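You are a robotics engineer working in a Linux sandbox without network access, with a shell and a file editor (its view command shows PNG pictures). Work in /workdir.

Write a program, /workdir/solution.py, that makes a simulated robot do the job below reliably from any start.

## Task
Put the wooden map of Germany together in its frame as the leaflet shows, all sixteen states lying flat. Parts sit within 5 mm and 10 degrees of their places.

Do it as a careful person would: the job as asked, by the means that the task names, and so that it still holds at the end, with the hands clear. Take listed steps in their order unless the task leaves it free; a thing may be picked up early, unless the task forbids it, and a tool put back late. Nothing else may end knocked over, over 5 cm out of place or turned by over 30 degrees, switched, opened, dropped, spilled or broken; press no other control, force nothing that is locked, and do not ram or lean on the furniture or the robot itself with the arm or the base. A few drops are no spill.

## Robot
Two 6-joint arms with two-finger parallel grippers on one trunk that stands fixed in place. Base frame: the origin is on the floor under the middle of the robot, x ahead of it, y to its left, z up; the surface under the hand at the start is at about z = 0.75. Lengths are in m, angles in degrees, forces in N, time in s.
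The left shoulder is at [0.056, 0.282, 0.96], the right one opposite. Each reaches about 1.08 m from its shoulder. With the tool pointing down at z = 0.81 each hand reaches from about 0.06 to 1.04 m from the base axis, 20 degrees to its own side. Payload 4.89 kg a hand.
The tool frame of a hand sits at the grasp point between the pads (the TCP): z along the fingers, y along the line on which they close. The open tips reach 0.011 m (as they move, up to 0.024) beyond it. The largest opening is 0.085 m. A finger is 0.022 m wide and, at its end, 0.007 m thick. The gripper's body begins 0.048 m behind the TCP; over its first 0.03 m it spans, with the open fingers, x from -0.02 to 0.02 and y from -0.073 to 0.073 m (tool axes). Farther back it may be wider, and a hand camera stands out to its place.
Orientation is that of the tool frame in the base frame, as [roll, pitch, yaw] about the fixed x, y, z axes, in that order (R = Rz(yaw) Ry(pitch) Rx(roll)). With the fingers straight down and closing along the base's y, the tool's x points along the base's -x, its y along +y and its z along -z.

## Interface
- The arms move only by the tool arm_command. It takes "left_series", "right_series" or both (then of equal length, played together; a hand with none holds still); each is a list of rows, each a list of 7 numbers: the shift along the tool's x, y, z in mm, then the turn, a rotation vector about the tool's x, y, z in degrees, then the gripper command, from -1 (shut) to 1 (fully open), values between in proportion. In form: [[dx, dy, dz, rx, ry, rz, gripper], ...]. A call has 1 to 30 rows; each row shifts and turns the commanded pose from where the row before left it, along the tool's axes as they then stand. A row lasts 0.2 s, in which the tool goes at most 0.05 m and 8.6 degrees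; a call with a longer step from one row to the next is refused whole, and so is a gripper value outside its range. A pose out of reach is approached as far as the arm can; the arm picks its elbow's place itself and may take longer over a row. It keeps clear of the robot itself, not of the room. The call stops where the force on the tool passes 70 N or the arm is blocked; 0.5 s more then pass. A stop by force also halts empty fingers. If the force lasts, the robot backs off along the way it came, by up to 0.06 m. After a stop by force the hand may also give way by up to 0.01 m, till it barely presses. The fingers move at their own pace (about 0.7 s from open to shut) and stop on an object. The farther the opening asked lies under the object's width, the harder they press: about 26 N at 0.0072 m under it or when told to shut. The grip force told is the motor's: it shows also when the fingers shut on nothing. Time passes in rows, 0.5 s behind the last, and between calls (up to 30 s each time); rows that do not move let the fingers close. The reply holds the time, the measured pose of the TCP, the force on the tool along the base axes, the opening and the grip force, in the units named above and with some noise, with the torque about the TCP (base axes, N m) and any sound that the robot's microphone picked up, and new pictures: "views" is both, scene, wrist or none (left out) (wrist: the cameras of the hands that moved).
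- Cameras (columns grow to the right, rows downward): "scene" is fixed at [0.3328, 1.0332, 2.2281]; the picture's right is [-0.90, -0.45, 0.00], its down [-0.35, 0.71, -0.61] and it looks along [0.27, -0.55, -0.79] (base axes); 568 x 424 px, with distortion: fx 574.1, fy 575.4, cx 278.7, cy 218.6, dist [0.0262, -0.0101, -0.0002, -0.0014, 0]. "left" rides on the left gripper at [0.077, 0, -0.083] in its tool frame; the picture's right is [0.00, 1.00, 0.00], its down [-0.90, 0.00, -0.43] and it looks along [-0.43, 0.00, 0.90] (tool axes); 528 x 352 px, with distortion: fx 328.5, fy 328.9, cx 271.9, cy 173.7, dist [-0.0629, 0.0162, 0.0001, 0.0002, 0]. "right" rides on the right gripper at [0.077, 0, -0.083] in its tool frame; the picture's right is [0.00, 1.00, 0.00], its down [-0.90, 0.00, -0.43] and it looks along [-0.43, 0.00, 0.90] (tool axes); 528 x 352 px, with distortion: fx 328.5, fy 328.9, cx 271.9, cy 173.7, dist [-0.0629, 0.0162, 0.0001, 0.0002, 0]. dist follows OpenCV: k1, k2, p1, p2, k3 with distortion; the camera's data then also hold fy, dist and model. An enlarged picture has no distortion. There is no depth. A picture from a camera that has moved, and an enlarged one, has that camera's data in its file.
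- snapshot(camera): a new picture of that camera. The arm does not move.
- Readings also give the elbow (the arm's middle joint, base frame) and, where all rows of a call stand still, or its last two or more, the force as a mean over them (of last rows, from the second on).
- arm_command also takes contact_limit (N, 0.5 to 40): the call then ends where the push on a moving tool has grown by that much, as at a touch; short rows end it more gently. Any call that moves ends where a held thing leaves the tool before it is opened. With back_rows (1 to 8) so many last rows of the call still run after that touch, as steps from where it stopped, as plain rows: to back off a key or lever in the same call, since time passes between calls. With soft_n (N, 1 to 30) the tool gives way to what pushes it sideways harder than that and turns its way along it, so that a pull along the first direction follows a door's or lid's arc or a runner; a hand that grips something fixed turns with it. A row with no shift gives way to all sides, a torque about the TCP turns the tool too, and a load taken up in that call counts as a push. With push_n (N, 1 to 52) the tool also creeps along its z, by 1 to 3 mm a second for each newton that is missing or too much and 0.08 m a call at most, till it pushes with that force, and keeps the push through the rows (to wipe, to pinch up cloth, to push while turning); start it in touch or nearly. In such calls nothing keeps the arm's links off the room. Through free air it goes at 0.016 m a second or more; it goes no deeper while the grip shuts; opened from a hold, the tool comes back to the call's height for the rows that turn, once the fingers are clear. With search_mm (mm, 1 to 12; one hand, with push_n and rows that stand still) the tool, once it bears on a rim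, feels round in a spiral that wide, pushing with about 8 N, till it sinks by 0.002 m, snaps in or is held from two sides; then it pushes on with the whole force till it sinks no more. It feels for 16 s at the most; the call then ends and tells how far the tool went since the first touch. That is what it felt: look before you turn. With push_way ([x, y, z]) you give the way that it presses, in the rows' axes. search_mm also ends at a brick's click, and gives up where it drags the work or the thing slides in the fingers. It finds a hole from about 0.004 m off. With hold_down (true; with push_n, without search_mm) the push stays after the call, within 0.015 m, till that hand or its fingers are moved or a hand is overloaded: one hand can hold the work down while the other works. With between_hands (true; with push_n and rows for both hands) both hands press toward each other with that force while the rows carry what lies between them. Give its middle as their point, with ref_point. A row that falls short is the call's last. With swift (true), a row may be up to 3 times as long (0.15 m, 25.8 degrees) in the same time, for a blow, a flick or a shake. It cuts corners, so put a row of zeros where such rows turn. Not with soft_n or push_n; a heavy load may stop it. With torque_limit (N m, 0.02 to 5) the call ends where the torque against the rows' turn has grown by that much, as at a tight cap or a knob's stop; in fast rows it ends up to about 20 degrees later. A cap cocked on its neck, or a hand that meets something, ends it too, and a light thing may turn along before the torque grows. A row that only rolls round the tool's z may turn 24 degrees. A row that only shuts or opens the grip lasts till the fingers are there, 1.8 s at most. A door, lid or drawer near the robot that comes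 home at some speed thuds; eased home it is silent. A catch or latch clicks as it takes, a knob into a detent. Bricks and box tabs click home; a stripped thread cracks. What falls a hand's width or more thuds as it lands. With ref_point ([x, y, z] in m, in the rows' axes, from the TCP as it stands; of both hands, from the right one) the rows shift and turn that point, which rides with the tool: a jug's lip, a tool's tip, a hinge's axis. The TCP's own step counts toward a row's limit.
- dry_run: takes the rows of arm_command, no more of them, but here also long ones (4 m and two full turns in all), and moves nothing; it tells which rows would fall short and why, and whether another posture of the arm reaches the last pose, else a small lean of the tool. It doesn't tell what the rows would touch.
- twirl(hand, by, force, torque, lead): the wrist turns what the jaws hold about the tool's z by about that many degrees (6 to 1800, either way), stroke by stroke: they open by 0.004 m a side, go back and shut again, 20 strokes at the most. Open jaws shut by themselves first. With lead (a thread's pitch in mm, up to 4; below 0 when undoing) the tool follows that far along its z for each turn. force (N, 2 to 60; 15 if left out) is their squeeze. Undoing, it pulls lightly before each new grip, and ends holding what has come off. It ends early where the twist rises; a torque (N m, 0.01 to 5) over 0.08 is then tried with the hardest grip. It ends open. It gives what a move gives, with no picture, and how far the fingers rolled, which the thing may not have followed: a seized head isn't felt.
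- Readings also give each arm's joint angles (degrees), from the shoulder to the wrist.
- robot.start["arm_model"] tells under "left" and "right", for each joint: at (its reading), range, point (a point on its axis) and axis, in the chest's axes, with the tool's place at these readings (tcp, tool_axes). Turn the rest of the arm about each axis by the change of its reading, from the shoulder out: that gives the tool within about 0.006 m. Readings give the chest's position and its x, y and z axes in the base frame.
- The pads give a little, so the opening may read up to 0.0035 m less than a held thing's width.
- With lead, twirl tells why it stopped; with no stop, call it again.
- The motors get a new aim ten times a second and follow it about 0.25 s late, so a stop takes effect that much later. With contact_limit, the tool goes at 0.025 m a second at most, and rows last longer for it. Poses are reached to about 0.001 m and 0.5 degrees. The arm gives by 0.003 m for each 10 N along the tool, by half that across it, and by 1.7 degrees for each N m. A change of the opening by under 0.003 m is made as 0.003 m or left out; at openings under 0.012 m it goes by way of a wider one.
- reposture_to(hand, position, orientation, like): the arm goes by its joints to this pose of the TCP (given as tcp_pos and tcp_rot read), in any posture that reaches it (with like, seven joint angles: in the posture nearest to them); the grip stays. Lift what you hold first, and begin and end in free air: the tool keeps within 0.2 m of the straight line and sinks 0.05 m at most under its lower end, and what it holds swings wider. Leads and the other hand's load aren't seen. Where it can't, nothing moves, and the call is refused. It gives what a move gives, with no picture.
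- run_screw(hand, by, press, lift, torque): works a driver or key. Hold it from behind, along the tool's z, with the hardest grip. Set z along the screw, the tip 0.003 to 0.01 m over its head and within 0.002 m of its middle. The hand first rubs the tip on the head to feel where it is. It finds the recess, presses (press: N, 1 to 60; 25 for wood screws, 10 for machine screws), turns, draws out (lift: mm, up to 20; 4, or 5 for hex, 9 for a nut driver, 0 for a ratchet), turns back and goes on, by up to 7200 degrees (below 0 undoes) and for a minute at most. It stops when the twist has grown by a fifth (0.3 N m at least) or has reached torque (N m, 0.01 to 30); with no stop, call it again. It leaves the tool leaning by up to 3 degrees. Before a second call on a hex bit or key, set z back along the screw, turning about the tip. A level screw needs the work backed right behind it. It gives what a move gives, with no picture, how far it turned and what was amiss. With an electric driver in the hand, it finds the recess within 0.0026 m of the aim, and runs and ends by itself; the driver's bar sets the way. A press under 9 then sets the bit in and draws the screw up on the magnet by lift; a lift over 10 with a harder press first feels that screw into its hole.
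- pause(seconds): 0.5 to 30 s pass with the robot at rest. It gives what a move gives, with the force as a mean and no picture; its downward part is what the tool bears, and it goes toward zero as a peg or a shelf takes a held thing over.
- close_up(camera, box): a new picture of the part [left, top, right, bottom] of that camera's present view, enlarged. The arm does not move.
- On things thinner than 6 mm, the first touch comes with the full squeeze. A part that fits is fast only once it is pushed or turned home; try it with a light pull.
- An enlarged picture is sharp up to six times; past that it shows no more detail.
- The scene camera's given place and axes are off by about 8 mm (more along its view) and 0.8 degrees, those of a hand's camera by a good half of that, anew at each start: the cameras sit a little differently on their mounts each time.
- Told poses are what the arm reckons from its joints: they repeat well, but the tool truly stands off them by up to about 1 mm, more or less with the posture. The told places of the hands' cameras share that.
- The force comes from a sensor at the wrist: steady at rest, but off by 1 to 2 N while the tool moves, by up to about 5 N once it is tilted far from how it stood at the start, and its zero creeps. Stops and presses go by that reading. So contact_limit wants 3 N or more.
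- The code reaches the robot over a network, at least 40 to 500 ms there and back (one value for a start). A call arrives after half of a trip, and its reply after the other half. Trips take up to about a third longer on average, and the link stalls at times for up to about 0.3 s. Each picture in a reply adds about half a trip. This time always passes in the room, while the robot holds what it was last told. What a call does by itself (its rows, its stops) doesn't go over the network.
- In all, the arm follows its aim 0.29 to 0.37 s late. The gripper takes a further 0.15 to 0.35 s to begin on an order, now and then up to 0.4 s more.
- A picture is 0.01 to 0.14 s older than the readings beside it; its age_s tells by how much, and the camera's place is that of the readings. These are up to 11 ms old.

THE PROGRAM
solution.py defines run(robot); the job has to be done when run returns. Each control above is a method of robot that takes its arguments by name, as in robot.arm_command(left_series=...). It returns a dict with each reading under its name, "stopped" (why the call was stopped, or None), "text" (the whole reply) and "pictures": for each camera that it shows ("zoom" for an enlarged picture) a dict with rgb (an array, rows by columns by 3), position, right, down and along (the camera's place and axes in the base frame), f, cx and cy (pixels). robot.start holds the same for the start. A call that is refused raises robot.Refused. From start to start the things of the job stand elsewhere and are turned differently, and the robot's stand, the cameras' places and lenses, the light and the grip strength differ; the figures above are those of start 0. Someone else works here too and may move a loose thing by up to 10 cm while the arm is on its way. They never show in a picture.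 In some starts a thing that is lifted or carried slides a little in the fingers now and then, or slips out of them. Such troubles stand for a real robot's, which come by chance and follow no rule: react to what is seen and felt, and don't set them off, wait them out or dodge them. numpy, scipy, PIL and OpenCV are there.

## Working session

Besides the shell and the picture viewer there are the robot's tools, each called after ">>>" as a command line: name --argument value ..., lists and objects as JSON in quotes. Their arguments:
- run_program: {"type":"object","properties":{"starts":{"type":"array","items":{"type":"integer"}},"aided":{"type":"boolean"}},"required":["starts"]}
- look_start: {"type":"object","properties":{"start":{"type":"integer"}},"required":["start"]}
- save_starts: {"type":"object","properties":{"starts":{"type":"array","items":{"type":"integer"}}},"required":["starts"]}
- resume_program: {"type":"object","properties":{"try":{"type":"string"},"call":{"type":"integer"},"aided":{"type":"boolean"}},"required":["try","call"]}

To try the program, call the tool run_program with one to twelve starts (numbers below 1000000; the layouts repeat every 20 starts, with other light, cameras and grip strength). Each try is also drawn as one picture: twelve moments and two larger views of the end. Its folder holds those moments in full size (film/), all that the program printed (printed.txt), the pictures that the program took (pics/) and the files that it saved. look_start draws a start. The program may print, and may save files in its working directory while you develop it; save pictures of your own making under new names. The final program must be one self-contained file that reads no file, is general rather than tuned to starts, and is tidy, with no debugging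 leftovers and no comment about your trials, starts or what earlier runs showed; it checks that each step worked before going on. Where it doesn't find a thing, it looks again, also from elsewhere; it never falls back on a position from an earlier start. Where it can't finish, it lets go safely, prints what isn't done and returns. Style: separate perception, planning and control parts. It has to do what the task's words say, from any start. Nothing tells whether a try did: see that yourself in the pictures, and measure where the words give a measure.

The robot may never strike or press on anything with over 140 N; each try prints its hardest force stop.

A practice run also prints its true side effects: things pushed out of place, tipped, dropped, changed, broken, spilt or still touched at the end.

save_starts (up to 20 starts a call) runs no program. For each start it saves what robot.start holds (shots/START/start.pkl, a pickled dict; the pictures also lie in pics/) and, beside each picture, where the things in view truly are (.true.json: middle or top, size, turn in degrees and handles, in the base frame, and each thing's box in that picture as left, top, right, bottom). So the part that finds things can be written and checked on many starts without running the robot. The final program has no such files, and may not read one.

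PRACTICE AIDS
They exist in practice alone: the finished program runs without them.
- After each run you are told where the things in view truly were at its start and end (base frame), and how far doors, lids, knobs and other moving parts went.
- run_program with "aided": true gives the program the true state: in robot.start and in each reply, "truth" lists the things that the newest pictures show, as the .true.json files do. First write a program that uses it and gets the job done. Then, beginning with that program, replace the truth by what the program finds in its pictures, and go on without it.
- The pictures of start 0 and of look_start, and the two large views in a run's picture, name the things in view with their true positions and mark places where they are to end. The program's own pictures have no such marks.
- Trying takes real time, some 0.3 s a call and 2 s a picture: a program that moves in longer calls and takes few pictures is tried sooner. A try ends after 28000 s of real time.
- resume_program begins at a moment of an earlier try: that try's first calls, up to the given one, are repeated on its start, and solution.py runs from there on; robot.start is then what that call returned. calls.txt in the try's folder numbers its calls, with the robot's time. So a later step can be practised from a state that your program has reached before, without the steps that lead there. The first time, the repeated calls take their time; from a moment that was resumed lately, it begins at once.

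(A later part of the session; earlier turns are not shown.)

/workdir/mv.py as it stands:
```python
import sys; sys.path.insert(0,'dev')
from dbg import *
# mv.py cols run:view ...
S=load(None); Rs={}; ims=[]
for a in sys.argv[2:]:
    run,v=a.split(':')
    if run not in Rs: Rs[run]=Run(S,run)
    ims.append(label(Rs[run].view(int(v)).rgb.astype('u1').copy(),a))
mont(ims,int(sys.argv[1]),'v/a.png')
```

>>> run_program --starts '[200,203,206,210,213,215]' --aided true

```text
start 200: the program ran to its end; ended at 2685 s after 1131 calls; force stops 0; side effects: none; picture: runs/015_start200/film.png
truly, at the start (base frame, m): map frame middle [0.77, 0.052, 0.757], turned -90.0 degrees; bavaria piece middle [0.68, 0.297, 0.766], turned -20.0 degrees; lower saxony piece middle [0.674, -0.173, 0.766], turned -157.0 degrees; north rhine-westphalia piece middle [0.876, -0.332, 0.766], turned -88.0 degrees; baden-wuerttemberg piece middle [0.898, 0.292, 0.766], turned -158.0 degrees; brandenburg piece middle [0.671, 0.438, 0.766], turned -152.0 degrees; mecklenburg piece middle [0.654, -0.329, 0.766], turned -95.0 degrees; saxony-anhalt piece middle [0.881, -0.189, 0.766], turned -150.0 degrees; hesse piece middle [0.877, 0.448, 0.766], turned -40.0 degrees; rhineland-palatinate piece middle [0.773, 0.444, 0.766], turned -30.0 degrees; saxony piece middle [0.715, -0.337, 0.766], turned -99.0 degrees; thuringia piece middle [0.832, -0.248, 0.766], turned -105.0 degrees; schleswig-holstein piece middle [0.85, 0.372, 0.766], turned -112.0 degrees; saarland piece middle [0.788, 0.338, 0.766], turned -70.0 degrees; hamburg peg middle [0.903, -0.254, 0.766], turned -149.0 degrees; bremen peg middle [0.784, -0.308, 0.766], turned 88.0 degrees
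truly, at the end (base frame, m): map frame middle [0.77, 0.052, 0.757], turned -90.0 degrees; bavaria piece middle [0.683, 0.028, 0.77], turned -90.0 degrees; lower saxony piece middle [0.832, 0.085, 0.77], turned -90.0 degrees; north rhine-westphalia piece middle [0.782, 0.121, 0.77], turned -90.0 degrees; baden-wuerttemberg piece middle [0.674, 0.088, 0.77], turned -90.0 degrees; brandenburg piece middle [0.823, -0.011, 0.77], turned -90.0 degrees; mecklenburg piece middle [0.88, 0.002, 0.77], turned -90.0 degrees; saxony-anhalt piece middle [0.806, 0.018, 0.77], turned -90.0 degrees; hesse piece middle [0.748, 0.088, 0.77], turned -90.0 degrees; rhineland-palatinate piece middle [0.724, 0.13, 0.77], turned -90.0 degrees; saxony piece middle [0.763, -0.022, 0.77], turned -90.0 degrees; thuringia piece middle [0.764, 0.033, 0.77], turned -90.0 degrees; schleswig-holstein piece middle [0.891, 0.068, 0.77], turned -90.0 degrees; saarland piece middle [0.763, 0.212, 0.766], turned -158.0 degrees; hamburg peg middle [0.931, -0.096, 0.758], turned -160.0 degrees; bremen peg middle [0.652, -0.168, 0.766], turned 173.0 degrees
Saxony-Anhalt: it is not where it was
Baden-Wuerttemberg: stopped in row 5 (left hand): the held thing left the tool; the commanded pose is now the measured one
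Saarland: d
Saarland: d
Saarland: it is not where it was
Saarland: it is not to be seen
Berlin: d
Berlin: it is not to be seen
Bremen: d
Bremen: d
Bremen: stopped in row 6 (left hand): the force on the tool changed by as much as was asked; the commanded pose now lies on the row's line, as far along as the tool got
Hamburg: d
Hamburg: no hand can take it
Hamburg: no hand can take it
Berlin: it is not to be seen
Bremen: stopped in row 6 (left hand): the force on the tool changed by as much as was asked; the commanded pose now lies on the row's line, as far along as the tool got
Bremen: stopped in row 6 (left hand): the force on the tool changed by as much as was asked; the commanded pose now lies on the row's line, as far along as the tool got
Hamburg: no hand can take it
Hamburg: no hand can take it
Saarland: it is not to be seen
Saarland: it is not to be seen
Bremen: stopped in row 6 (left hand): the force on the tool changed by as much as was asked; the commanded pose now lies on the row's line, as far along as the tool got
Bremen: stopped in row 6 (left hand): the force on the tool changed by as much as was asked; the commanded pose now lies on the row's line, as far along as the tool got
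Hamburg: no hand can take it
Hamburg: no hand can take it
Berlin: it is not to be seen
Bremen: stopped in row 6 (left hand): the force on the tool changed by as much as was asked; the commanded pose now lies on the row's line, as far along as the tool got
Bremen: stopped in row 6 (left hand): the force on the tool changed by as much as was asked; the commanded pose now lies on the row's line, as far along as the tool got
Hamburg: no hand can take it
Hamburg: no hand can take it
Berlin: it is not to be seen
Bremen: stopped in row 6 (left hand): the force on the tool changed by as much as was asked; the commanded pose now lies on the row's line, as far along as the tool got
Bremen: stopped in row 6 (left hand): the force on the tool changed by as much as was asked; the commanded pose now lies on the row's line, as far along as the tool got
Hamburg: no hand can take it
Hamburg: no hand can take it
Not in the frame: Saarland, Berlin, Bremen, Hamburg
robot time 2685, real 3253, cpu 651, pictures 442

start 203: the program ran to its end; ended at 2149 s after 829 calls; force stops 0; side effects: none; picture: runs/015_start203/film.png
truly, at the start (base frame, m): map frame middle [0.664, 0.058, 0.757], turned -90.0 degrees; bavaria piece middle [0.576, 0.304, 0.766], turned -21.0 degrees; lower saxony piece middle [0.574, -0.173, 0.766], turned -157.0 degrees; north rhine-westphalia piece middle [0.777, -0.332, 0.766], turned -88.0 degrees; baden-wuerttemberg piece middle [0.793, 0.293, 0.766], turned -159.0 degrees; brandenburg piece middle [0.571, 0.445, 0.766], turned -154.0 degrees; mecklenburg piece middle [0.554, -0.328, 0.766], turned -95.0 degrees; saxony-anhalt piece middle [0.781, -0.188, 0.766], turned -150.0 degrees; hesse piece middle [0.73, 0.56, 0.762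], turned -89.0 degrees; rhineland-palatinate piece middle [0.673, 0.448, 0.766], turned -32.0 degrees; saxony piece middle [0.615, -0.337, 0.766], turned -99.0 degrees; thuringia piece middle [0.732, -0.248, 0.766], turned -105.0 degrees; schleswig-holstein piece middle [0.748, 0.374, 0.766], turned -113.0 degrees; saarland piece middle [0.685, 0.342, 0.766], turned -72.0 degrees; hamburg peg middle [0.693, -0.326, 0.766], turned 57.0 degrees; bremen peg middle [0.704, -0.378, 0.766], turned 64.0 degrees
truly, at the end (base frame, m): map frame middle [0.664, 0.058, 0.757], turned -90.0 degrees; bavaria piece middle [0.578, 0.033, 0.77], turned -90.0 degrees; lower saxony piece middle [0.724, 0.092, 0.77], turned -90.0 degrees; north rhine-westphalia piece middle [0.676, 0.128, 0.77], turned -90.0 degrees; baden-wuerttemberg piece middle [0.568, 0.093, 0.77], turned -90.0 degrees; brandenburg piece middle [0.717, -0.007, 0.77], turned -89.0 degrees; mecklenburg piece middle [0.774, 0.008, 0.77], turned -89.0 degrees; saxony-anhalt piece middle [0.7, 0.023, 0.77], turned -89.0 degrees; hesse piece middle [0.641, 0.093, 0.77], turned -89.0 degrees; rhineland-palatinate piece middle [0.618, 0.135, 0.77], turned -89.0 degrees; saxony piece middle [0.658, -0.018, 0.77], turned -90.0 degrees; thuringia piece middle [0.658, 0.038, 0.77], turned -89.0 degrees; schleswig-holstein piece middle [0.785, 0.075, 0.77], turned -89.0 degrees; saarland piece middle [0.601, 0.202, 0.759], turned -96.0 degrees; hamburg peg middle [0.766, 0.066, 0.77], turned 64.0 degrees; bremen peg middle [0.742, 0.099, 0.77], turned 86.0 degrees
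Schleswig-Holstein: stopped in row 10 (left hand): the held thing left the tool; the commanded pose is now the measured one
Saarland: d
Saarland: it is not to be seen
Saarland: d
Saarland: d
Saarland: it is not to be seen
Berlin: d
Bremen: d
Bremen: the fingers missed the knob
Bremen: the fingers missed the knob
Hamburg: d
Hamburg: no hand can take it
Hamburg: no hand can take it
Hamburg: no hand can take it
Hamburg: no hand can take it
Hamburg: no hand can take it
Hamburg: no hand can take it
Hamburg: no hand can take it
Hamburg: no hand can take it
Hamburg: no hand can take it
Hamburg: no hand can take it
Saarland: it is not to be seen
Saarland: it is not to be seen
Not in the frame: Saarland, Hamburg
robot time 2149, real 2631, cpu 521, pictures 324

start 206: the program ran to its end; ended at 1412 s after 737 calls; force stops 0; side effects: map sl on the floor; picture: runs/015_start206/film.png
truly, at the start (base frame, m): map frame middle [0.684, -0.055, 0.757], turned -90.0 degrees; bavaria piece middle [0.576, 0.203, 0.766], turned -21.0 degrees; lower saxony piece middle [0.573, -0.273, 0.766], turned -157.0 degrees; north rhine-westphalia piece middle [0.776, -0.432, 0.766], turned -88.0 degrees; baden-wuerttemberg piece middle [0.793, 0.193, 0.766], turned -159.0 degrees; brandenburg piece middle [0.571, 0.345, 0.766], turned -154.0 degrees; mecklenburg piece middle [0.554, -0.429, 0.766], turned -95.0 degrees; saxony-anhalt piece middle [0.91, -0.316, 0.762], turned 91.0 degrees; hesse piece middle [0.776, 0.349, 0.766], turned -42.0 degrees; rhineland-palatinate piece middle [0.687, 0.467, 0.762], turned -82.0 degrees; saxony piece middle [0.615, -0.437, 0.766], turned -99.0 degrees; thuringia piece middle [0.778, -0.32, 0.766], turned 85.0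 degrees; schleswig-holstein piece middle [0.748, 0.274, 0.766], turned -113.0 degrees; saarland piece middle [0.685, 0.241, 0.766], turned -72.0 degrees; hamburg peg middle [0.703, -0.424, 0.766], turned 172.0 degrees; bremen peg middle [0.674, -0.322, 0.766], turned -93.0 degrees
truly, at the end (base frame, m): map frame middle [0.684, -0.055, 0.757], turned -90.0 degrees; bavaria piece middle [0.597, -0.079, 0.77], turned -90.0 degrees; lower saxony piece middle [0.744, -0.023, 0.77], turned -90.0 degrees; north rhine-westphalia piece middle [0.695, 0.014, 0.77], turned -90.0 degrees; baden-wuerttemberg piece middle [0.587, -0.02, 0.77], turned -90.0 degrees; brandenburg piece middle [0.735, -0.119, 0.77], turned -90.0 degrees; mecklenburg piece middle [0.793, -0.106, 0.77], turned -90.0 degrees; saxony-anhalt piece middle [0.719, -0.09, 0.77], turned -90.0 degrees; hesse piece middle [0.661, -0.02, 0.77], turned -90.0 degrees; rhineland-palatinate piece middle [0.638, 0.023, 0.77], turned -90.0 degrees; saxony piece middle [0.676, -0.131, 0.77], turned -91.0 degrees; thuringia piece middle [0.677, -0.076, 0.77], turned -90.0 degrees; schleswig-holstein piece middle [0.804, -0.04, 0.77], turned -90.0 degrees; saarland piece middle [-0.688, -1.132, 0.012], turned -7.0 degrees; hamburg peg middle [0.779, -0.044, 0.77], turned 33.0 degrees; bremen peg middle [0.761, -0.016, 0.77], turned -16.0 degrees
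Saarland: d
Saarland: it is not where it was
Saarland: the fingers met something
Saarland: it is not where it was
Saarland: it is not where it was
Berlin: d
Berlin: d
Berlin: d
Berlin: d
Bremen: d
Bremen: the fingers missed the knob
Bremen: the fingers missed the knob
Hamburg: d
Hamburg: the fingers missed the knob
Hamburg: the fingers missed the knob
solution.py:1978: RuntimeWarning: invalid value encountered in arcsin
  _wrap(Job, "choose", lambda s, a, r, b: f"== {a[0]} {r[0].side} cost {r[1].cost:.1f} tilt {np.degrees(np.arcsin(r[1].grasp[2, 0])):.0f} heading {heading_of(s.loose[a[0]] @ r[1].grasp):.0f}->{heading_of(r[1].place @ r[1].grasp):.0f} direct {r[2]} t={_T[0]} cpu={_tm.process_time():.0f}")
Bremen: the fingers missed the knob
Bremen: the fingers missed the knob
Saarland: no hand can take it
Saarland: no hand can take it
Saarland: no hand can take it
Saarland: no hand can take it
Saarland: no hand can take it
Saarland: no hand can take it
Not in the frame: Saarland
robot time 1412, real 1785, cpu 245, pictures 260

start 210: the program ran to its end; ended at 2297 s after 989 calls; force stops 0; side effects: none; picture: runs/015_start210/film.png
truly, at the start (base frame, m): map frame middle [0.762, -0.047, 0.757], turned -88.0 degrees; bavaria piece middle [0.676, 0.204, 0.766], turned -21.0 degrees; lower saxony piece middle [0.674, -0.273, 0.766], turned -157.0 degrees; north rhine-westphalia piece middle [0.837, -0.455, 0.766], turned -14.0 degrees; baden-wuerttemberg piece middle [0.893, 0.193, 0.766], turned -159.0 degrees; brandenburg piece middle [0.671, 0.345, 0.766], turned -154.0 degrees; mecklenburg piece middle [0.654, -0.428, 0.766], turned -95.0 degrees; saxony-anhalt piece middle [1.022, -0.412, 0.762], turned -17.0 degrees; hesse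 piece middle [0.886, 0.462, 0.762], turned -113.0 degrees; rhineland-palatinate piece middle [0.773, 0.348, 0.766], turned -32.0 degrees; saxony piece middle [0.64, -0.54, 0.762], turned -176.0 degrees; thuringia piece middle [0.838, -0.339, 0.766], turned 167.0 degrees; schleswig-holstein piece middle [0.848, 0.274, 0.766], turned -113.0 degrees; saarland piece middle [0.785, 0.242, 0.766], turned -72.0 degrees; hamburg peg middle [0.903, -0.354, 0.766], turned -149.0 degrees; bremen peg middle [0.762, -0.334, 0.766], turned -108.0 degrees
truly, at the end (base frame, m): map frame middle [0.762, -0.047, 0.757], turned -88.0 degrees; bavaria piece middle [0.676, -0.073, 0.77], turned -88.0 degrees; lower saxony piece middle [0.821, -0.012, 0.77], turned -88.0 degrees; north rhine-westphalia piece middle [0.772, 0.023, 0.77], turned -88.0 degrees; baden-wuerttemberg piece middle [0.664, -0.013, 0.77], turned -89.0 degrees; brandenburg piece middle [0.815, -0.109, 0.77], turned -89.0 degrees; mecklenburg piece middle [0.872, -0.094, 0.77], turned -88.0 degrees; saxony-anhalt piece middle [0.798, -0.079, 0.77], turned -89.0 degrees; hesse piece middle [0.738, -0.012, 0.77], turned -88.0 degrees; rhineland-palatinate piece middle [0.713, 0.031, 0.77], turned -89.0 degrees; saxony piece middle [0.756, -0.122, 0.77], turned -89.0 degrees; thuringia piece middle [0.756, -0.066, 0.77], turned -88.0 degrees; schleswig-holstein piece middle [0.881, -0.028, 0.77], turned -88.0 degrees; saarland piece middle [0.687, 0.05, 0.767], turned -150.0 degrees; hamburg peg middle [0.831, -0.076, 0.777], turned -86.0 degrees; bremen peg middle [0.837, -0.004, 0.775], turned -80.0 degrees
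North Rhine-Westphalia: stopped in row 1 (right hand): the held thing left the tool; the commanded pose is now the measured one
Saarland: d
Saarland: d
Saarland: d
Saarland: d
Saarland: it is not to be seen
Saarland: it is not to be seen
Berlin: d
Berlin: d
Bremen: d
Hamburg: d
Hamburg: d
Hamburg: it is not to be seen
Hamburg: it is not to be seen
Saarland: it is not to be seen
Hamburg: it is not to be seen
Saarland: it is not to be seen
Hamburg: it is not where it was
Not in the frame: Saarland, Hamburg
robot time 2297, real 2732, cpu 609, pictures 412

start 213: the program ran to its end; ended at 2033 s after 964 calls; force stops 0; side effects: none; picture: runs/015_start213/film.png
truly, at the start (base frame, m): map frame middle [0.593, 0.054, 0.757], turned -91.0 degrees; bavaria piece middle [0.516, 0.302, 0.766], turned 173.0 degrees; lower saxony piece middle [0.515, -0.188, 0.766], turned 114.0 degrees; north rhine-westphalia piece middle [0.726, -0.332, 0.766], turned -88.0 degrees; baden-wuerttemberg piece middle [0.744, 0.293, 0.766], turned -159.0 degrees; brandenburg piece middle [0.521, 0.445, 0.766], turned -154.0 degrees; mecklenburg piece middle [0.504, -0.329, 0.766], turned -95.0 degrees; saxony-anhalt piece middle [0.881, -0.193, 0.762], turned 63.0 degrees; hesse piece middle [0.663, 0.568, 0.762], turned 140.0 degrees; rhineland-palatinate piece middle [0.623, 0.448, 0.766], turned -32.0 degrees; saxony piece middle [0.565, -0.337, 0.766], turned -99.0 degrees; thuringia piece middle [0.635, -0.23, 0.766], turned 1.0 degrees; schleswig-holstein piece middle [0.698, 0.374, 0.766], turned -113.0 degrees; saarland piece middle [0.635, 0.341, 0.766], turned -72.0 degrees; hamburg peg middle [0.753, -0.254, 0.766], turned -149.0 degrees;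 bremen peg middle [0.638, -0.352, 0.766], turned 79.0 degrees
truly, at the end (base frame, m): map frame middle [0.593, 0.054, 0.757], turned -91.0 degrees; bavaria piece middle [0.505, 0.032, 0.77], turned -91.0 degrees; lower saxony piece middle [0.654, 0.086, 0.77], turned -92.0 degrees; north rhine-westphalia piece middle [0.606, 0.123, 0.77], turned -91.0 degrees; baden-wuerttemberg piece middle [0.497, 0.092, 0.77], turned -92.0 degrees; brandenburg piece middle [0.643, -0.012, 0.77], turned -91.0 degrees; mecklenburg piece middle [0.701, 0.001, 0.77], turned -91.0 degrees; saxony-anhalt piece middle [0.627, 0.019, 0.77], turned -92.0 degrees; hesse piece middle [0.571, 0.09, 0.77], turned -91.0 degrees; rhineland-palatinate piece middle [0.548, 0.133, 0.77], turned -91.0 degrees; saxony piece middle [0.584, -0.021, 0.77], turned -91.0 degrees; thuringia piece middle [0.586, 0.034, 0.77], turned -92.0 degrees; schleswig-holstein piece middle [0.713, 0.067, 0.77], turned -91.0 degrees; saarland piece middle [0.587, 0.196, 0.759], turned 88.0 degrees; hamburg peg middle [0.669, 0.051, 0.773], turned -165.0 degrees; bremen peg middle [0.672, 0.093, 0.77], turned 11.0 degrees
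Brandenburg: stopped in row 5 (left hand): the held thing left the tool; the commanded pose is now the measured one
Saarland: d
Saarland: d
Saarland: it is not to be seen
Saarland: it is not to be seen
Berlin: d
Berlin: it is not where it was
Bremen: d
Bremen: d
Bremen: d
Bremen: d
Hamburg: d
Hamburg: no hand can take it
Hamburg: no hand can take it
Hamburg: no hand can take it
Hamburg: no hand can take it
Hamburg: no hand can take it
Hamburg: no hand can take it
Hamburg: no hand can take it
Hamburg: no hand can take it
Hamburg: no hand can take it
Hamburg: no hand can take it
Saarland: it is not to be seen
Saarland: it is not where it was
solution.py:1978: RuntimeWarning: invalid value encountered in arcsin
  _wrap(Job, "choose", lambda s, a, r, b: f"== {a[0]} {r[0].side} cost {r[1].cost:.1f} tilt {np.degrees(np.arcsin(r[1].grasp[2, 0])):.0f} heading {heading_of(s.loose[a[0]] @ r[1].grasp):.0f}->{heading_of(r[1].place @ r[1].grasp):.0f} direct {r[2]} t={_T[0]} cpu={_tm.process_time():.0f}")
Berlin: it is not where it was
Berlin: it is not where it was
Berlin: it is not where it was
Berlin: it is not where it was
Berlin: it is not where it was
Berlin: it is not where it was
Berlin: it is not where it was
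Berlin: it is not where it was
Berlin: it is not where it was
Berlin: it is not where it was
Not in the frame: Saarland, Berlin, Hamburg
robot time 2032, real 2582, cpu 564, pictures 439

start 215: the program ran to its end; ended at 1641 s after 789 calls; force stops 0; side effects: none; picture: runs/015_start215/film.png
truly, at the start (base frame, m): map frame middle [0.675, -0.049, 0.757], turned -92.0 degrees; bavaria piece middle [0.576, 0.204, 0.766], turned -21.0 degrees; lower saxony piece middle [0.574, -0.273, 0.766], turned -157.0 degrees; north rhine-westphalia piece middle [0.777, -0.432, 0.766], turned -88.0 degrees; baden-wuerttemberg piece middle [0.793, 0.193, 0.766], turned -159.0 degrees; brandenburg piece middle [0.571, 0.345, 0.766], turned -154.0 degrees; mecklenburg piece middle [0.554, -0.428, 0.766], turned -95.0 degrees; saxony-anhalt piece middle [0.922, -0.301, 0.762], turned 26.0 degrees; hesse piece middle [0.731, 0.462, 0.762], turned -90.0 degrees; rhineland-palatinate piece middle [0.673, 0.348, 0.766], turned -32.0 degrees; saxony piece middle [0.615, -0.437, 0.766], turned -99.0 degrees; thuringia piece middle [0.732, -0.348, 0.766], turned -105.0 degrees; schleswig-holstein piece middle [0.748, 0.274, 0.766], turned -113.0 degrees; saarland piece middle [0.685, 0.242, 0.766], turned -72.0 degrees; hamburg peg middle [0.803, -0.354, 0.766], turned -149.0 degrees; bremen peg middle [0.69, -0.433, 0.766], turned -178.0 degrees
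truly, at the end (base frame, m): map frame middle [0.675, -0.049, 0.757], turned -92.0 degrees; bavaria piece middle [0.588, -0.07, 0.77], turned -92.0 degrees; lower saxony piece middle [0.737, -0.019, 0.77], turned -92.0 degrees; north rhine-westphalia piece middle [0.69, 0.02, 0.77], turned -93.0 degrees; baden-wuerttemberg piece middle [0.58, -0.01, 0.77], turned -93.0 degrees; brandenburg piece middle [0.725, -0.115, 0.77], turned -92.0 degrees; mecklenburg piece middle [0.782, -0.104, 0.77], turned -92.0 degrees; saxony-anhalt piece middle [0.709, -0.085, 0.77], turned -93.0 degrees; hesse piece middle [0.653, -0.013, 0.77], turned -92.0 degrees; rhineland-palatinate piece middle [0.633, 0.031, 0.77], turned -93.0 degrees; saxony piece middle [0.665, -0.124, 0.77], turned -92.0 degrees; thuringia piece middle [0.668, -0.069, 0.77], turned -93.0 degrees; schleswig-holstein piece middle [0.795, -0.039, 0.77], turned -93.0 degrees; saarland piece middle [0.61, 0.043, 0.77], turned -92.0 degrees; hamburg peg middle [0.574, -0.277, 0.766], turned 41.0 degrees; bremen peg middle [0.765, -0.043, 0.769], turned -38.0 degrees
Baden-Wuerttemberg: stopped in row 6 (left hand): the held thing left the tool; the commanded pose is now the measured one
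Saarland: d
Saarland: d
Berlin: d
Bremen: d
Bremen: it is not where it was
Bremen: it is not where it was
Bremen: it is not where it was
Bremen: it is not where it was
Bremen: it is not where it was
Bremen: it is not where it was
Bremen: it is not where it was
Bremen: it is not where it was
Bremen: it is not where it was
Bremen: it is not where it was
Hamburg: d
solution.py:1978: RuntimeWarning: invalid value encountered in arcsin
  _wrap(Job, "choose", lambda s, a, r, b: f"== {a[0]} {r[0].side} cost {r[1].cost:.1f} tilt {np.degrees(np.arcsin(r[1].grasp[2, 0])):.0f} heading {heading_of(s.loose[a[0]] @ r[1].grasp):.0f}->{heading_of(r[1].place @ r[1].grasp):.0f} direct {r[2]} t={_T[0]} cpu={_tm.process_time():.0f}")
Hamburg: it is not where it was
Not in the frame: Bremen, Hamburg
robot time 1640, real 1879, cpu 210, pictures 284
```

```bash
cd /workdir && for s in 200 203 206 210 213 215; do echo "#### $s"; grep -E "DROP|TRUTH|^== (Saar|Berl|Brem|Hamb)|!! take|!! sight|!! insert|^spot.*True" runs/015_start$s/dev.txt | sed -E 's/ cpu=.*//; s/ hand \[.*\] view/ v/; s/ t=[0-9.]+//; s/TRUTH [a-z]+ [a-z]+/T/; s/^spot [A-Za-z]+ at .*last/ found/; s/cost //; s/heading //; s/direct //; s/  +/ /g' | uniq | head -34 | tr '\n' ';' | sed 's/; DROP/\n DROP/g' | cut -c1-420; echo; done
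```

```text
#### 200
 !! take: it is not where it was;spot Saxony-Anhalt at [880.0, -180.0, 750.0] -> True last v25;spot Baden-Wuerttemberg at [898.0, 285.0, 750.0] -> True last v52;== Saarland left 2.6 tilt -0 80->60 True
 DROP Saarland row 0/7 v 58; T [0.777, 0.308, 0.766] yaw -91.0 tilt 0 [0.754, 0.778]; found v59;== Saarland left 2.6 tilt -0 -1->0 True
 DROP Saarland row 2/6 v 61; T [0.763, 0.212, 0.766] yaw -158.0 tilt 93 [0.748, 0.784]; found v87;== Saarland left 4.3 tilt -0 25->-30 True; !! take: it is not where it was;== Berlin left 2.7 tilt -6 0->0 True
 DROP Berlin row 5/9 v 153;== Bremen right 4.4 tilt -12 1->30 True
 DROP Bremen row 8/12 v 201; T [0.841, 0.036, 0.777] yaw 105.0 tilt 0 [0.765, 0.789]; found v202;== Bremen left 2.4 tilt -0 -70->-40 True
 DROP Bremen row 2/5 v 204; T [0.84, 0.045, 0.773] yaw -176.0 tilt 101 [0.758, 0.788]; found v212;== Bremen right -0.2 tilt 90 86->100 False; found v215;== Bremen left 2.8 tilt -0 -125->-40 True; found v220;== Hamburg right 4.4 tilt -12 -0->30 True
 DROP Hamburg row 3/9 v 222; T [0.931, -0.096, 0.758] yaw -160.0 tilt 101 [0.744, 0.772]; found v230;== Bremen left 3.5 tilt -0 45->-20 True; found v268;== Bremen left 3.8 tilt -0 -36->-40 True;

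#### 203
spot Schleswig-Holstein at [794.0, 81.0, 750.0] -> True last v42;== Saarland left 2.6 tilt -0 68->50 True
 DROP Saarland row 4/7 v 56; T [0.619, 0.204, 0.766] yaw -6.0 tilt 37 [0.747, 0.785]; found v142;== Saarland left 3.8 tilt -0 101->20 True
 DROP Saarland row 7/16 v 144; T [0.597, 0.147, 0.775] yaw -138.0 tilt 23 [0.757, 0.793]; found v146;== Saarland right 5.2 tilt -0 -10->40 True
 DROP Saarland row 9/11 v 148; T [0.601, 0.202, 0.759] yaw -96.0 tilt 110 [0.74, 0.777];== Berlin left 2.3 tilt -0 0->0 True
 DROP Berlin row 0/9 v 201; found v210;== Berlin left -0.3 tilt 90 -61->-90 False; found v213;== Berlin left 2.5 tilt -0 70->10 True;== Bremen right 2.3 tilt -0 -0->30 True
 DROP Bremen row 8/13 v 222; T [0.757, -0.054, 0.771] yaw 46.0 tilt 101 [0.758, 0.784]; found v225;== Bremen right 2.7 tilt -0 -49->40 True; !! take: the fingers missed the knob; found v229;== Bremen right 0.6 tilt 90 133->102 False; !! take: the fingers missed the knob; found v237;== Bremen right 0.4 tilt 90 131->102 False; found v240;== Hamburg right 2.3 tilt -0 -2->30 True
 DROP Hamburg row 11/12 v 242; T [0.767, 0.066, 0.77] yaw 64.0 tilt 69 [0.755, 0.786]; found v255;

#### 206
== Saarland left 2.6 tilt -0 -52->-70 True
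 DROP Saarland row 1/7 v 51; T [0.68, 0.136, 0.764] yaw 175.0 tilt 105 [0.749, 0.779]; found v63;== Saarland right 1.6 tilt 90 169->91 False; !! take: it is not where it was; found v74;== Saarland right 1.2 tilt 90 169->91 False; !! take: the fingers met something; found v134;== Saarland right 22.8 tilt -42 8->-10 False; !! take: it is not where it was; found v145;== Saarland right 16.2 tilt -24 -18->-180 True; !! ta
 DROP Berlin row 1/10 v 167; found v168;== Berlin left 2.4 tilt -0 -68->-10 True
 DROP Berlin row 2/9 v 170; found v171;== Berlin right 2.4 tilt -0 84->0 True
 DROP Berlin row 2/12 v 173; found v174;== Berlin right 3.1 tilt -0 138->20 True
 DROP Berlin row 0/16 v 176; found v177;== Berlin left 3.7 tilt -0 -37->-10 True;== Bremen right 2.3 tilt -0 -9->20 True
 DROP Bremen row 1/9 v 186; T [0.7, -0.25, 0.762] yaw 38.0 tilt 101 [0.749, 0.775]; found v187;== Bremen right -0.2 tilt 90 90->91 False;

#### 210
spot North Rhine-Westphalia at [838.0, -448.0, 750.0] -> True last v24;== Saarland left 2.6 tilt -0 -52->-68 True
 DROP Saarland row 6/7 v 58; T [0.7, 0.032, 0.77] yaw -87.0 tilt 0 [0.758, 0.782]; found v59;== Saarland right 2.4 tilt -0 63->62 True
 DROP Saarland row 0/2 v 61; T [0.693, 0.038, 0.772] yaw -77.0 tilt 13 [0.758, 0.787]; found v62;== Saarland right 3.2 tilt -0 103->92 True
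 DROP Saarland row 1/5 v 68; T [0.694, 0.031, 0.77] yaw -66.0 tilt 0 [0.758, 0.782]; found v69;== Saarland right 3.2 tilt -0 4->-18 True
 DROP Saarland row 3/4 v 71; T [0.688, 0.051, 0.767] yaw -151.0 tilt 86 [0.75, 0.784];== Berlin left 4.2 tilt -12 -10->-8 True
 DROP Berlin row 2/9 v 172; found v173;== Berlin right 2.7 tilt -6 70->12 True
 DROP Berlin row 7/9 v 175; found v176;== Bremen right 2.7 tilt -6 -10->22 True
 DROP Bremen row 9/10 v 180; T [0.837, -0.004, 0.775] yaw -80.0 tilt 11 [0.761, 0.788]; found v182;== Hamburg right 2.7 tilt -6 0->32 True
 DROP Hamburg row 4/10 v 186; T [0.877, -0.195, 0.762] yaw -144.0 tilt 0 [0.75, 0.774]; found v187;== Hamburg right 2.8 tilt -6 74->42 True
 DROP Hamburg row 2/6 v 189; T [0.831, -0.076, 0.777] yaw -86.0 tilt 180 [0.765, 0.789]; found v396;

#### 213
 found v35;== Saarland left 2.6 tilt -0 68->49 True
 DROP Saarland row 1/7 v 61; T [0.608, 0.292, 0.766] yaw -70.0 tilt 0 [0.754, 0.778]; found v62;== Saarland left 2.8 tilt -0 1->-21 True
 DROP Saarland row 1/6 v 64; T [0.587, 0.196, 0.759] yaw 88.0 tilt 112 [0.741, 0.777];== Berlin left 2.4 tilt -0 -0->-1 True
 DROP Berlin row 8/9 v 210; found v214;== Berlin left 0.2 tilt 90 -126->-89 False; !! take: it is not where it was; found v224;== Bremen right 2.3 tilt -0 -4->29 True
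 DROP Bremen row 1/13 v 228; T [0.643, -0.275, 0.766] yaw 82.0 tilt 0 [0.754, 0.778]; found v229;== Bremen right 2.4 tilt -0 67->39 True
 DROP Bremen row 5/11 v 231; T [0.66, -0.042, 0.777] yaw 57.0 tilt 0 [0.765, 0.789]; found v232;== Bremen left 2.4 tilt -0 -76->-41 True
 DROP Bremen row 0/5 v 234; T [0.664, -0.01, 0.777] yaw 71.0 tilt 0 [0.765, 0.789]; found v235;== Bremen left 3.2 tilt -0 -142->-31 True
 DROP Bremen row 5/15 v 237; T [0.668, 0.029, 0.777] yaw 102.0 tilt 0 [0.765, 0.789]; found v238;== Bremen right 2.8 tilt -0 120->29 True;== Hamburg right 2.3 tilt -0 0->29 True
 DROP Hamburg row 7/10 v 247; T [0.669, 0.051, 0.773] yaw -165.0 tilt 101 [0.759, 0.787];

#### 215
spot Baden-Wuerttemberg at [732.0, 121.0, 750.0] -> True last v54;== Saarland left 2.6 tilt -0 18->-2 True
 DROP Saarland row 5/7 v 60; T [0.627, 0.039, 0.77] yaw -71.0 tilt 0 [0.758, 0.782]; found v61;== Saarland right 2.5 tilt -0 90->68 True
 DROP Saarland row 0/4 v 63; T [0.629, 0.019, 0.766] yaw -33.0 tilt 109 [0.748, 0.785]; found v71;== Saarland left 0.4 tilt 90 -130->-98 False; found v74;== Saarland left 2.9 tilt -0 -44->-112 True;== Berlin left 2.3 tilt -0 0->-2 True
 DROP Berlin row 7/10 v 99; found v105;== Berlin left 0.5 tilt 90 -140->-98 False; found v108;== Berlin left 2.5 tilt -0 -60->-2 True;== Bremen right 2.3 tilt -0 -10->18 True
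 DROP Bremen row 9/12 v 117; T [0.765, -0.043, 0.769] yaw -38.0 tilt 126 [0.752, 0.787]; found v125;== Bremen left 2.4 tilt -0 -80->-22 True; !! take: it is not where it was; found v137;== Bremen right 2.4 tilt -0 60->28 True; !! take: it is not where it was; found v151;== Bremen right 2.9 tilt -0 108->18 True; !! take: it is not where it was; found v161;== Bremen left 3.0 tilt -0 -130->-42 True; !! take: it is not w
```

```bash
cd /workdir && grep -H "held thing left\|slipped out" runs/*/printed.txt | sed -E 's/runs\///; s/\/printed.txt//; s/\(.*//' ; ls -d runs/0* | wc -l; python3 mv.py 3 015_start200:61 015_start200:87 015_start203:56 015_start203:142 015_start203:148 015_start203:255 015_start206:51 015_start206:63 015_start206:64 015_start210:71 015_start210:189 015_start213:64
```

```text
006_start3:Bremen: stopped in row 3 
012_start205:Schleswig-Holstein: stopped in row 6 
013_start212:North Rhine-Westphalia: stopped in row 6 
013_start212:Saxony-Anhalt: stopped in row 5 
013_start212:Brandenburg: stopped in row 6 
014_start212:Mecklenburg: stopped in row 5 
015_start200:Baden-Wuerttemberg: stopped in row 5 
015_start203:Schleswig-Holstein: stopped in row 10 
015_start210:North Rhine-Westphalia: stopped in row 1 
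015_start213:Brandenburg: stopped in row 5 
015_start215:Baden-Wuerttemberg: stopped in row 6 
41
```

View /workdir/v/a.png

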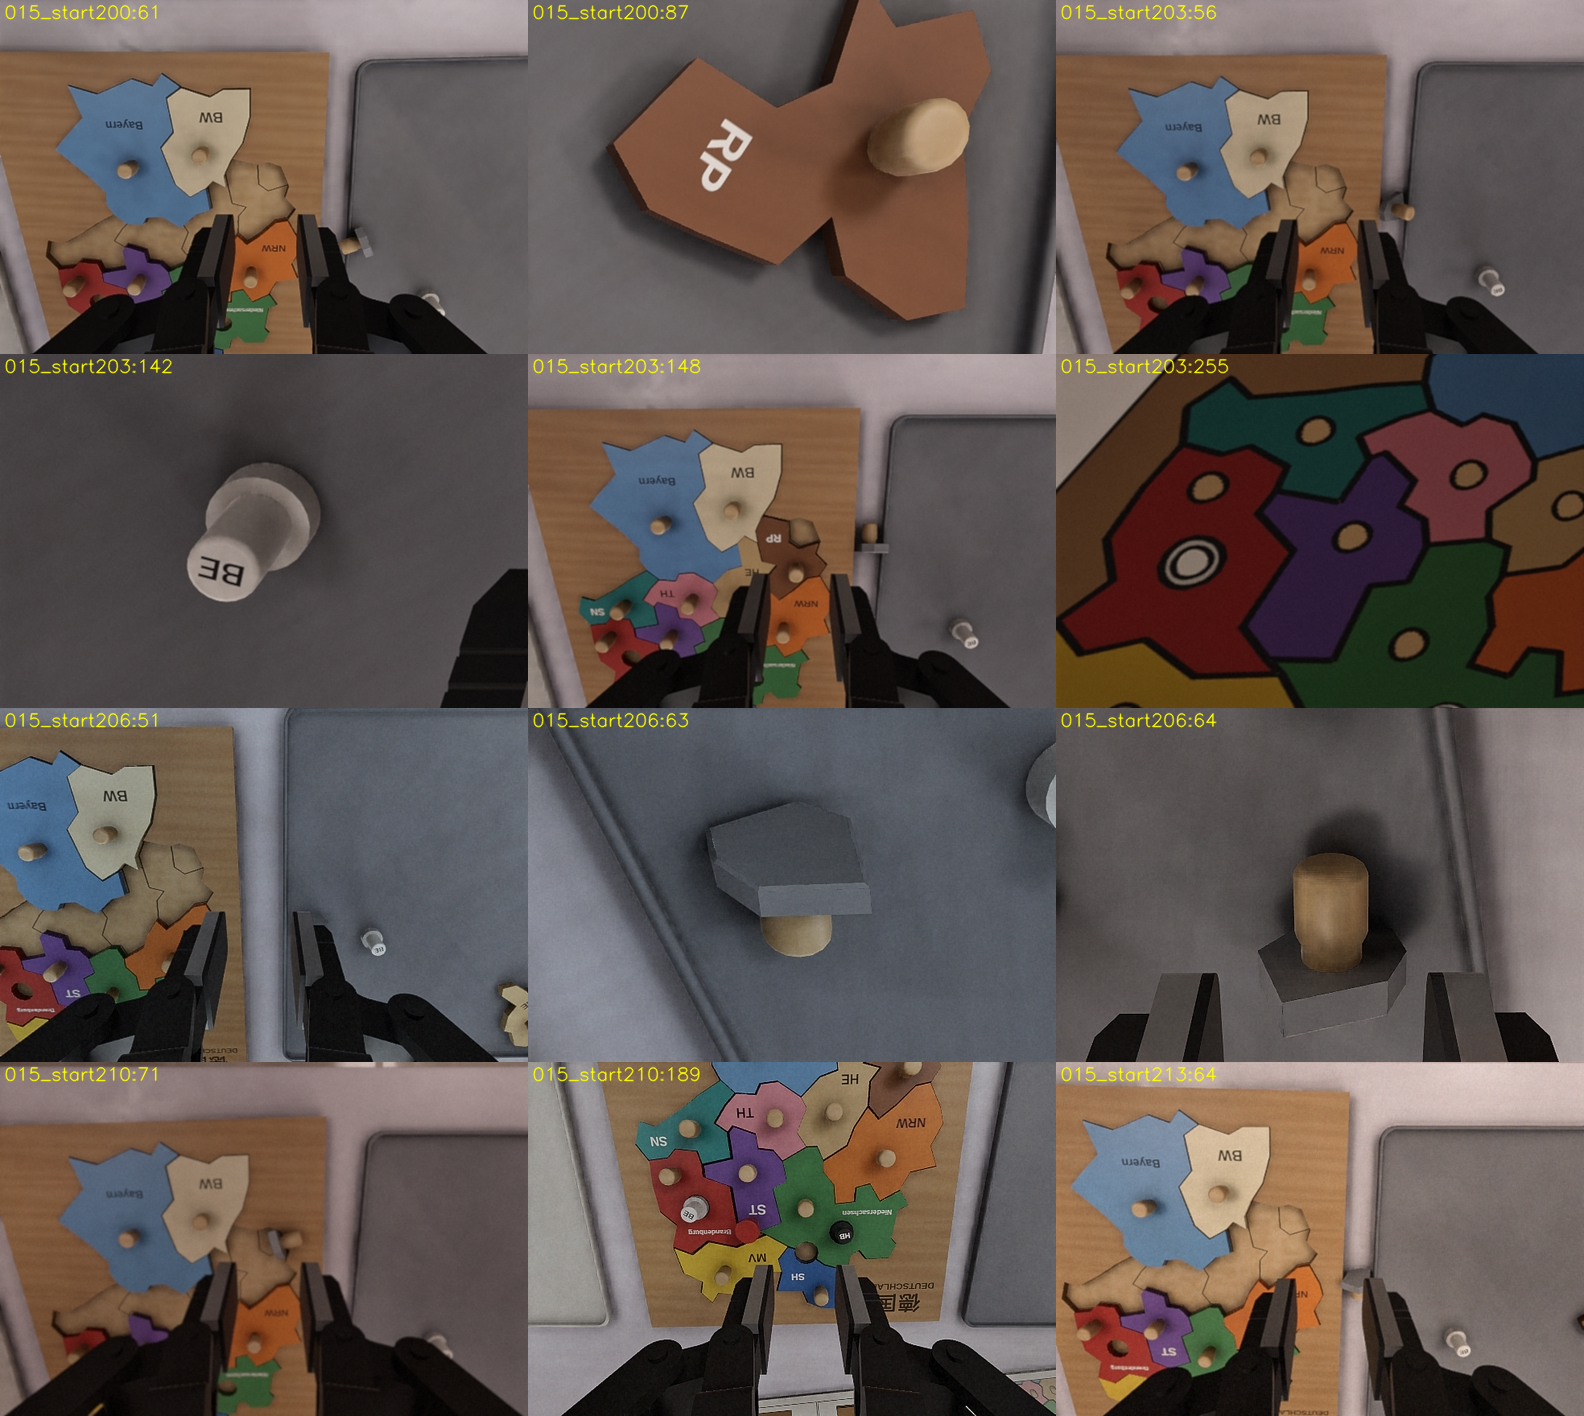

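```bash
cd /workdir && grep -A9 "DROP Bremen" runs/015_start210/dev.txt | cut -c1-170 | tail -7;  grep "check.*Bremen" runs/015_start210/dev.txt | cut -c1-150; echo; grep -A26 "DROP Bremen row 1/9" runs/015_start206/dev.txt | cut -c1-150 | grep -v "^  \[.*\(lying\|tilted\)" | head -30; python3 mv.py 3 015_start210:182 015_start210:184 015_start206:188 015_start206:191 015_start200:153 015_start213:214 015_start213:215 015_start215:125 015_start203:243
```

```text
  [261] lying v181 Bremen sup 0.77/116 cred 0.77 at [838.6, -4.6, 754.0] -0.1 lean 0.0 moved [-0.2, -1.2, 1.2]
  [262] tilted v181 Bremen sup 0.86/114 cred 0.86 at [839.6, -3.6, 755.5] -0.2 lean 5.4
  [263] lying v182 Bremen sup 0.78/115 cred 0.78 at [838.6, -4.6, 754.0] -0.2 lean 0.0 moved [4.7, -3.6, 1.1]
  [264] tilted v182 Bremen sup 0.88/114 cred 0.88 at [839.7, -3.6, 755.2] 0.1 lean 5.0
  [265] tilted v180 Bremen sup 0.47/100 cred 0.33 at [863.0, 106.5, 758.0] 5.6 lean 35.6
  [266] tilted v180 Bremen sup 0.42/92 cred 0.28 at [877.2, 112.2, 756.7] -0.0 lean 8.6
spot Bremen at [838.0, -4.0, 750.0] -> True last v182 t=1213.6 cpu=264
  [268] check v183 Bremen sup 0.87/167 off [-0.1, -1.3, 1.0, -0.7, -0.2, -0.0]
recheck Bremen -> True loose False t=1219.8
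  [585] check v410 Bremen sup 0.84/167 off [-0.1, -1.4, 1.0, -0.7, -0.1, -0.0]
recheck Bremen -> True loose False t=2290.8

  DROP Bremen row 1/9 hand [717.0, -168.0, 830.0] view 186
   TRUTH bremen peg [0.7, -0.25, 0.762] yaw 38.0 tilt 101 [0.749, 0.775]
  set down, hand at [717.0, -168.0, 878.0] v186 t=1047.4
  toppled v186 Bremen cred 1.00 at [701.0, -239.7, 760.0] az -90 lean 100
  toppled v186 Bremen cred 1.00 at [700.9, -239.5, 760.6] az -90 lean 100
  toppled v186 Bremen cred 1.00 at [701.2, -239.9, 759.4] az -90 lean 100
  toppled v187 Bremen cred 0.90 at [701.3, -240.1, 759.1] az -90 lean 100
spot Bremen at [717.0, -168.0, 750.0] -> True last v187 t=1051.0 cpu=206
== Bremen right cost -0.2 tilt 90 heading 90->91 direct False t=1051.0 cpu=206
  toppled v188 Bremen cred 0.84 at [699.9, -236.3, 760.8] az -90 lean 100
      sink 30.0 went [0.8, 0.2, -17.6] left 12.4 F [-1.1, 1.1, 1.8] op 25.9
  !! take: the fingers missed the knob t=1063.8
  set down, hand at [700.0, -258.0, 829.0] v189 t=1067.4
  toppled v189 Bremen cred 0.85 at [700.9, -238.4, 761.9] az -90 lean 100
  toppled v189 Bremen cred 0.85 at [701.1, -238.4, 761.4] az -90 lean 100
  toppled v189 Bremen cred 0.62 at [696.6, -238.4, 765.8] az -90 lean 100
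  toppled v191 Bremen cred 0.84 at [700.6, -238.3, 763.0] az -90 lean 100
  toppled v192 Bremen cred 0.79 at [705.9, -238.8, 745.5] az -90 lean 100
spot Bremen at [700.0, -254.0, 750.0] -> True last v193 t=1073.9 cpu=210
== Bremen right cost -0.2 tilt 90 heading 90->91 direct False t=1073.9 cpu=210
  toppled v194 Bremen cred 0.94 at [700.0, -236.4, 760.8] az -91 lean 100
      sink 30.0 went [0.2, -0.1, -17.1] left 12.9 F [-1.1, 1.2, 1.1] op 25.9
```

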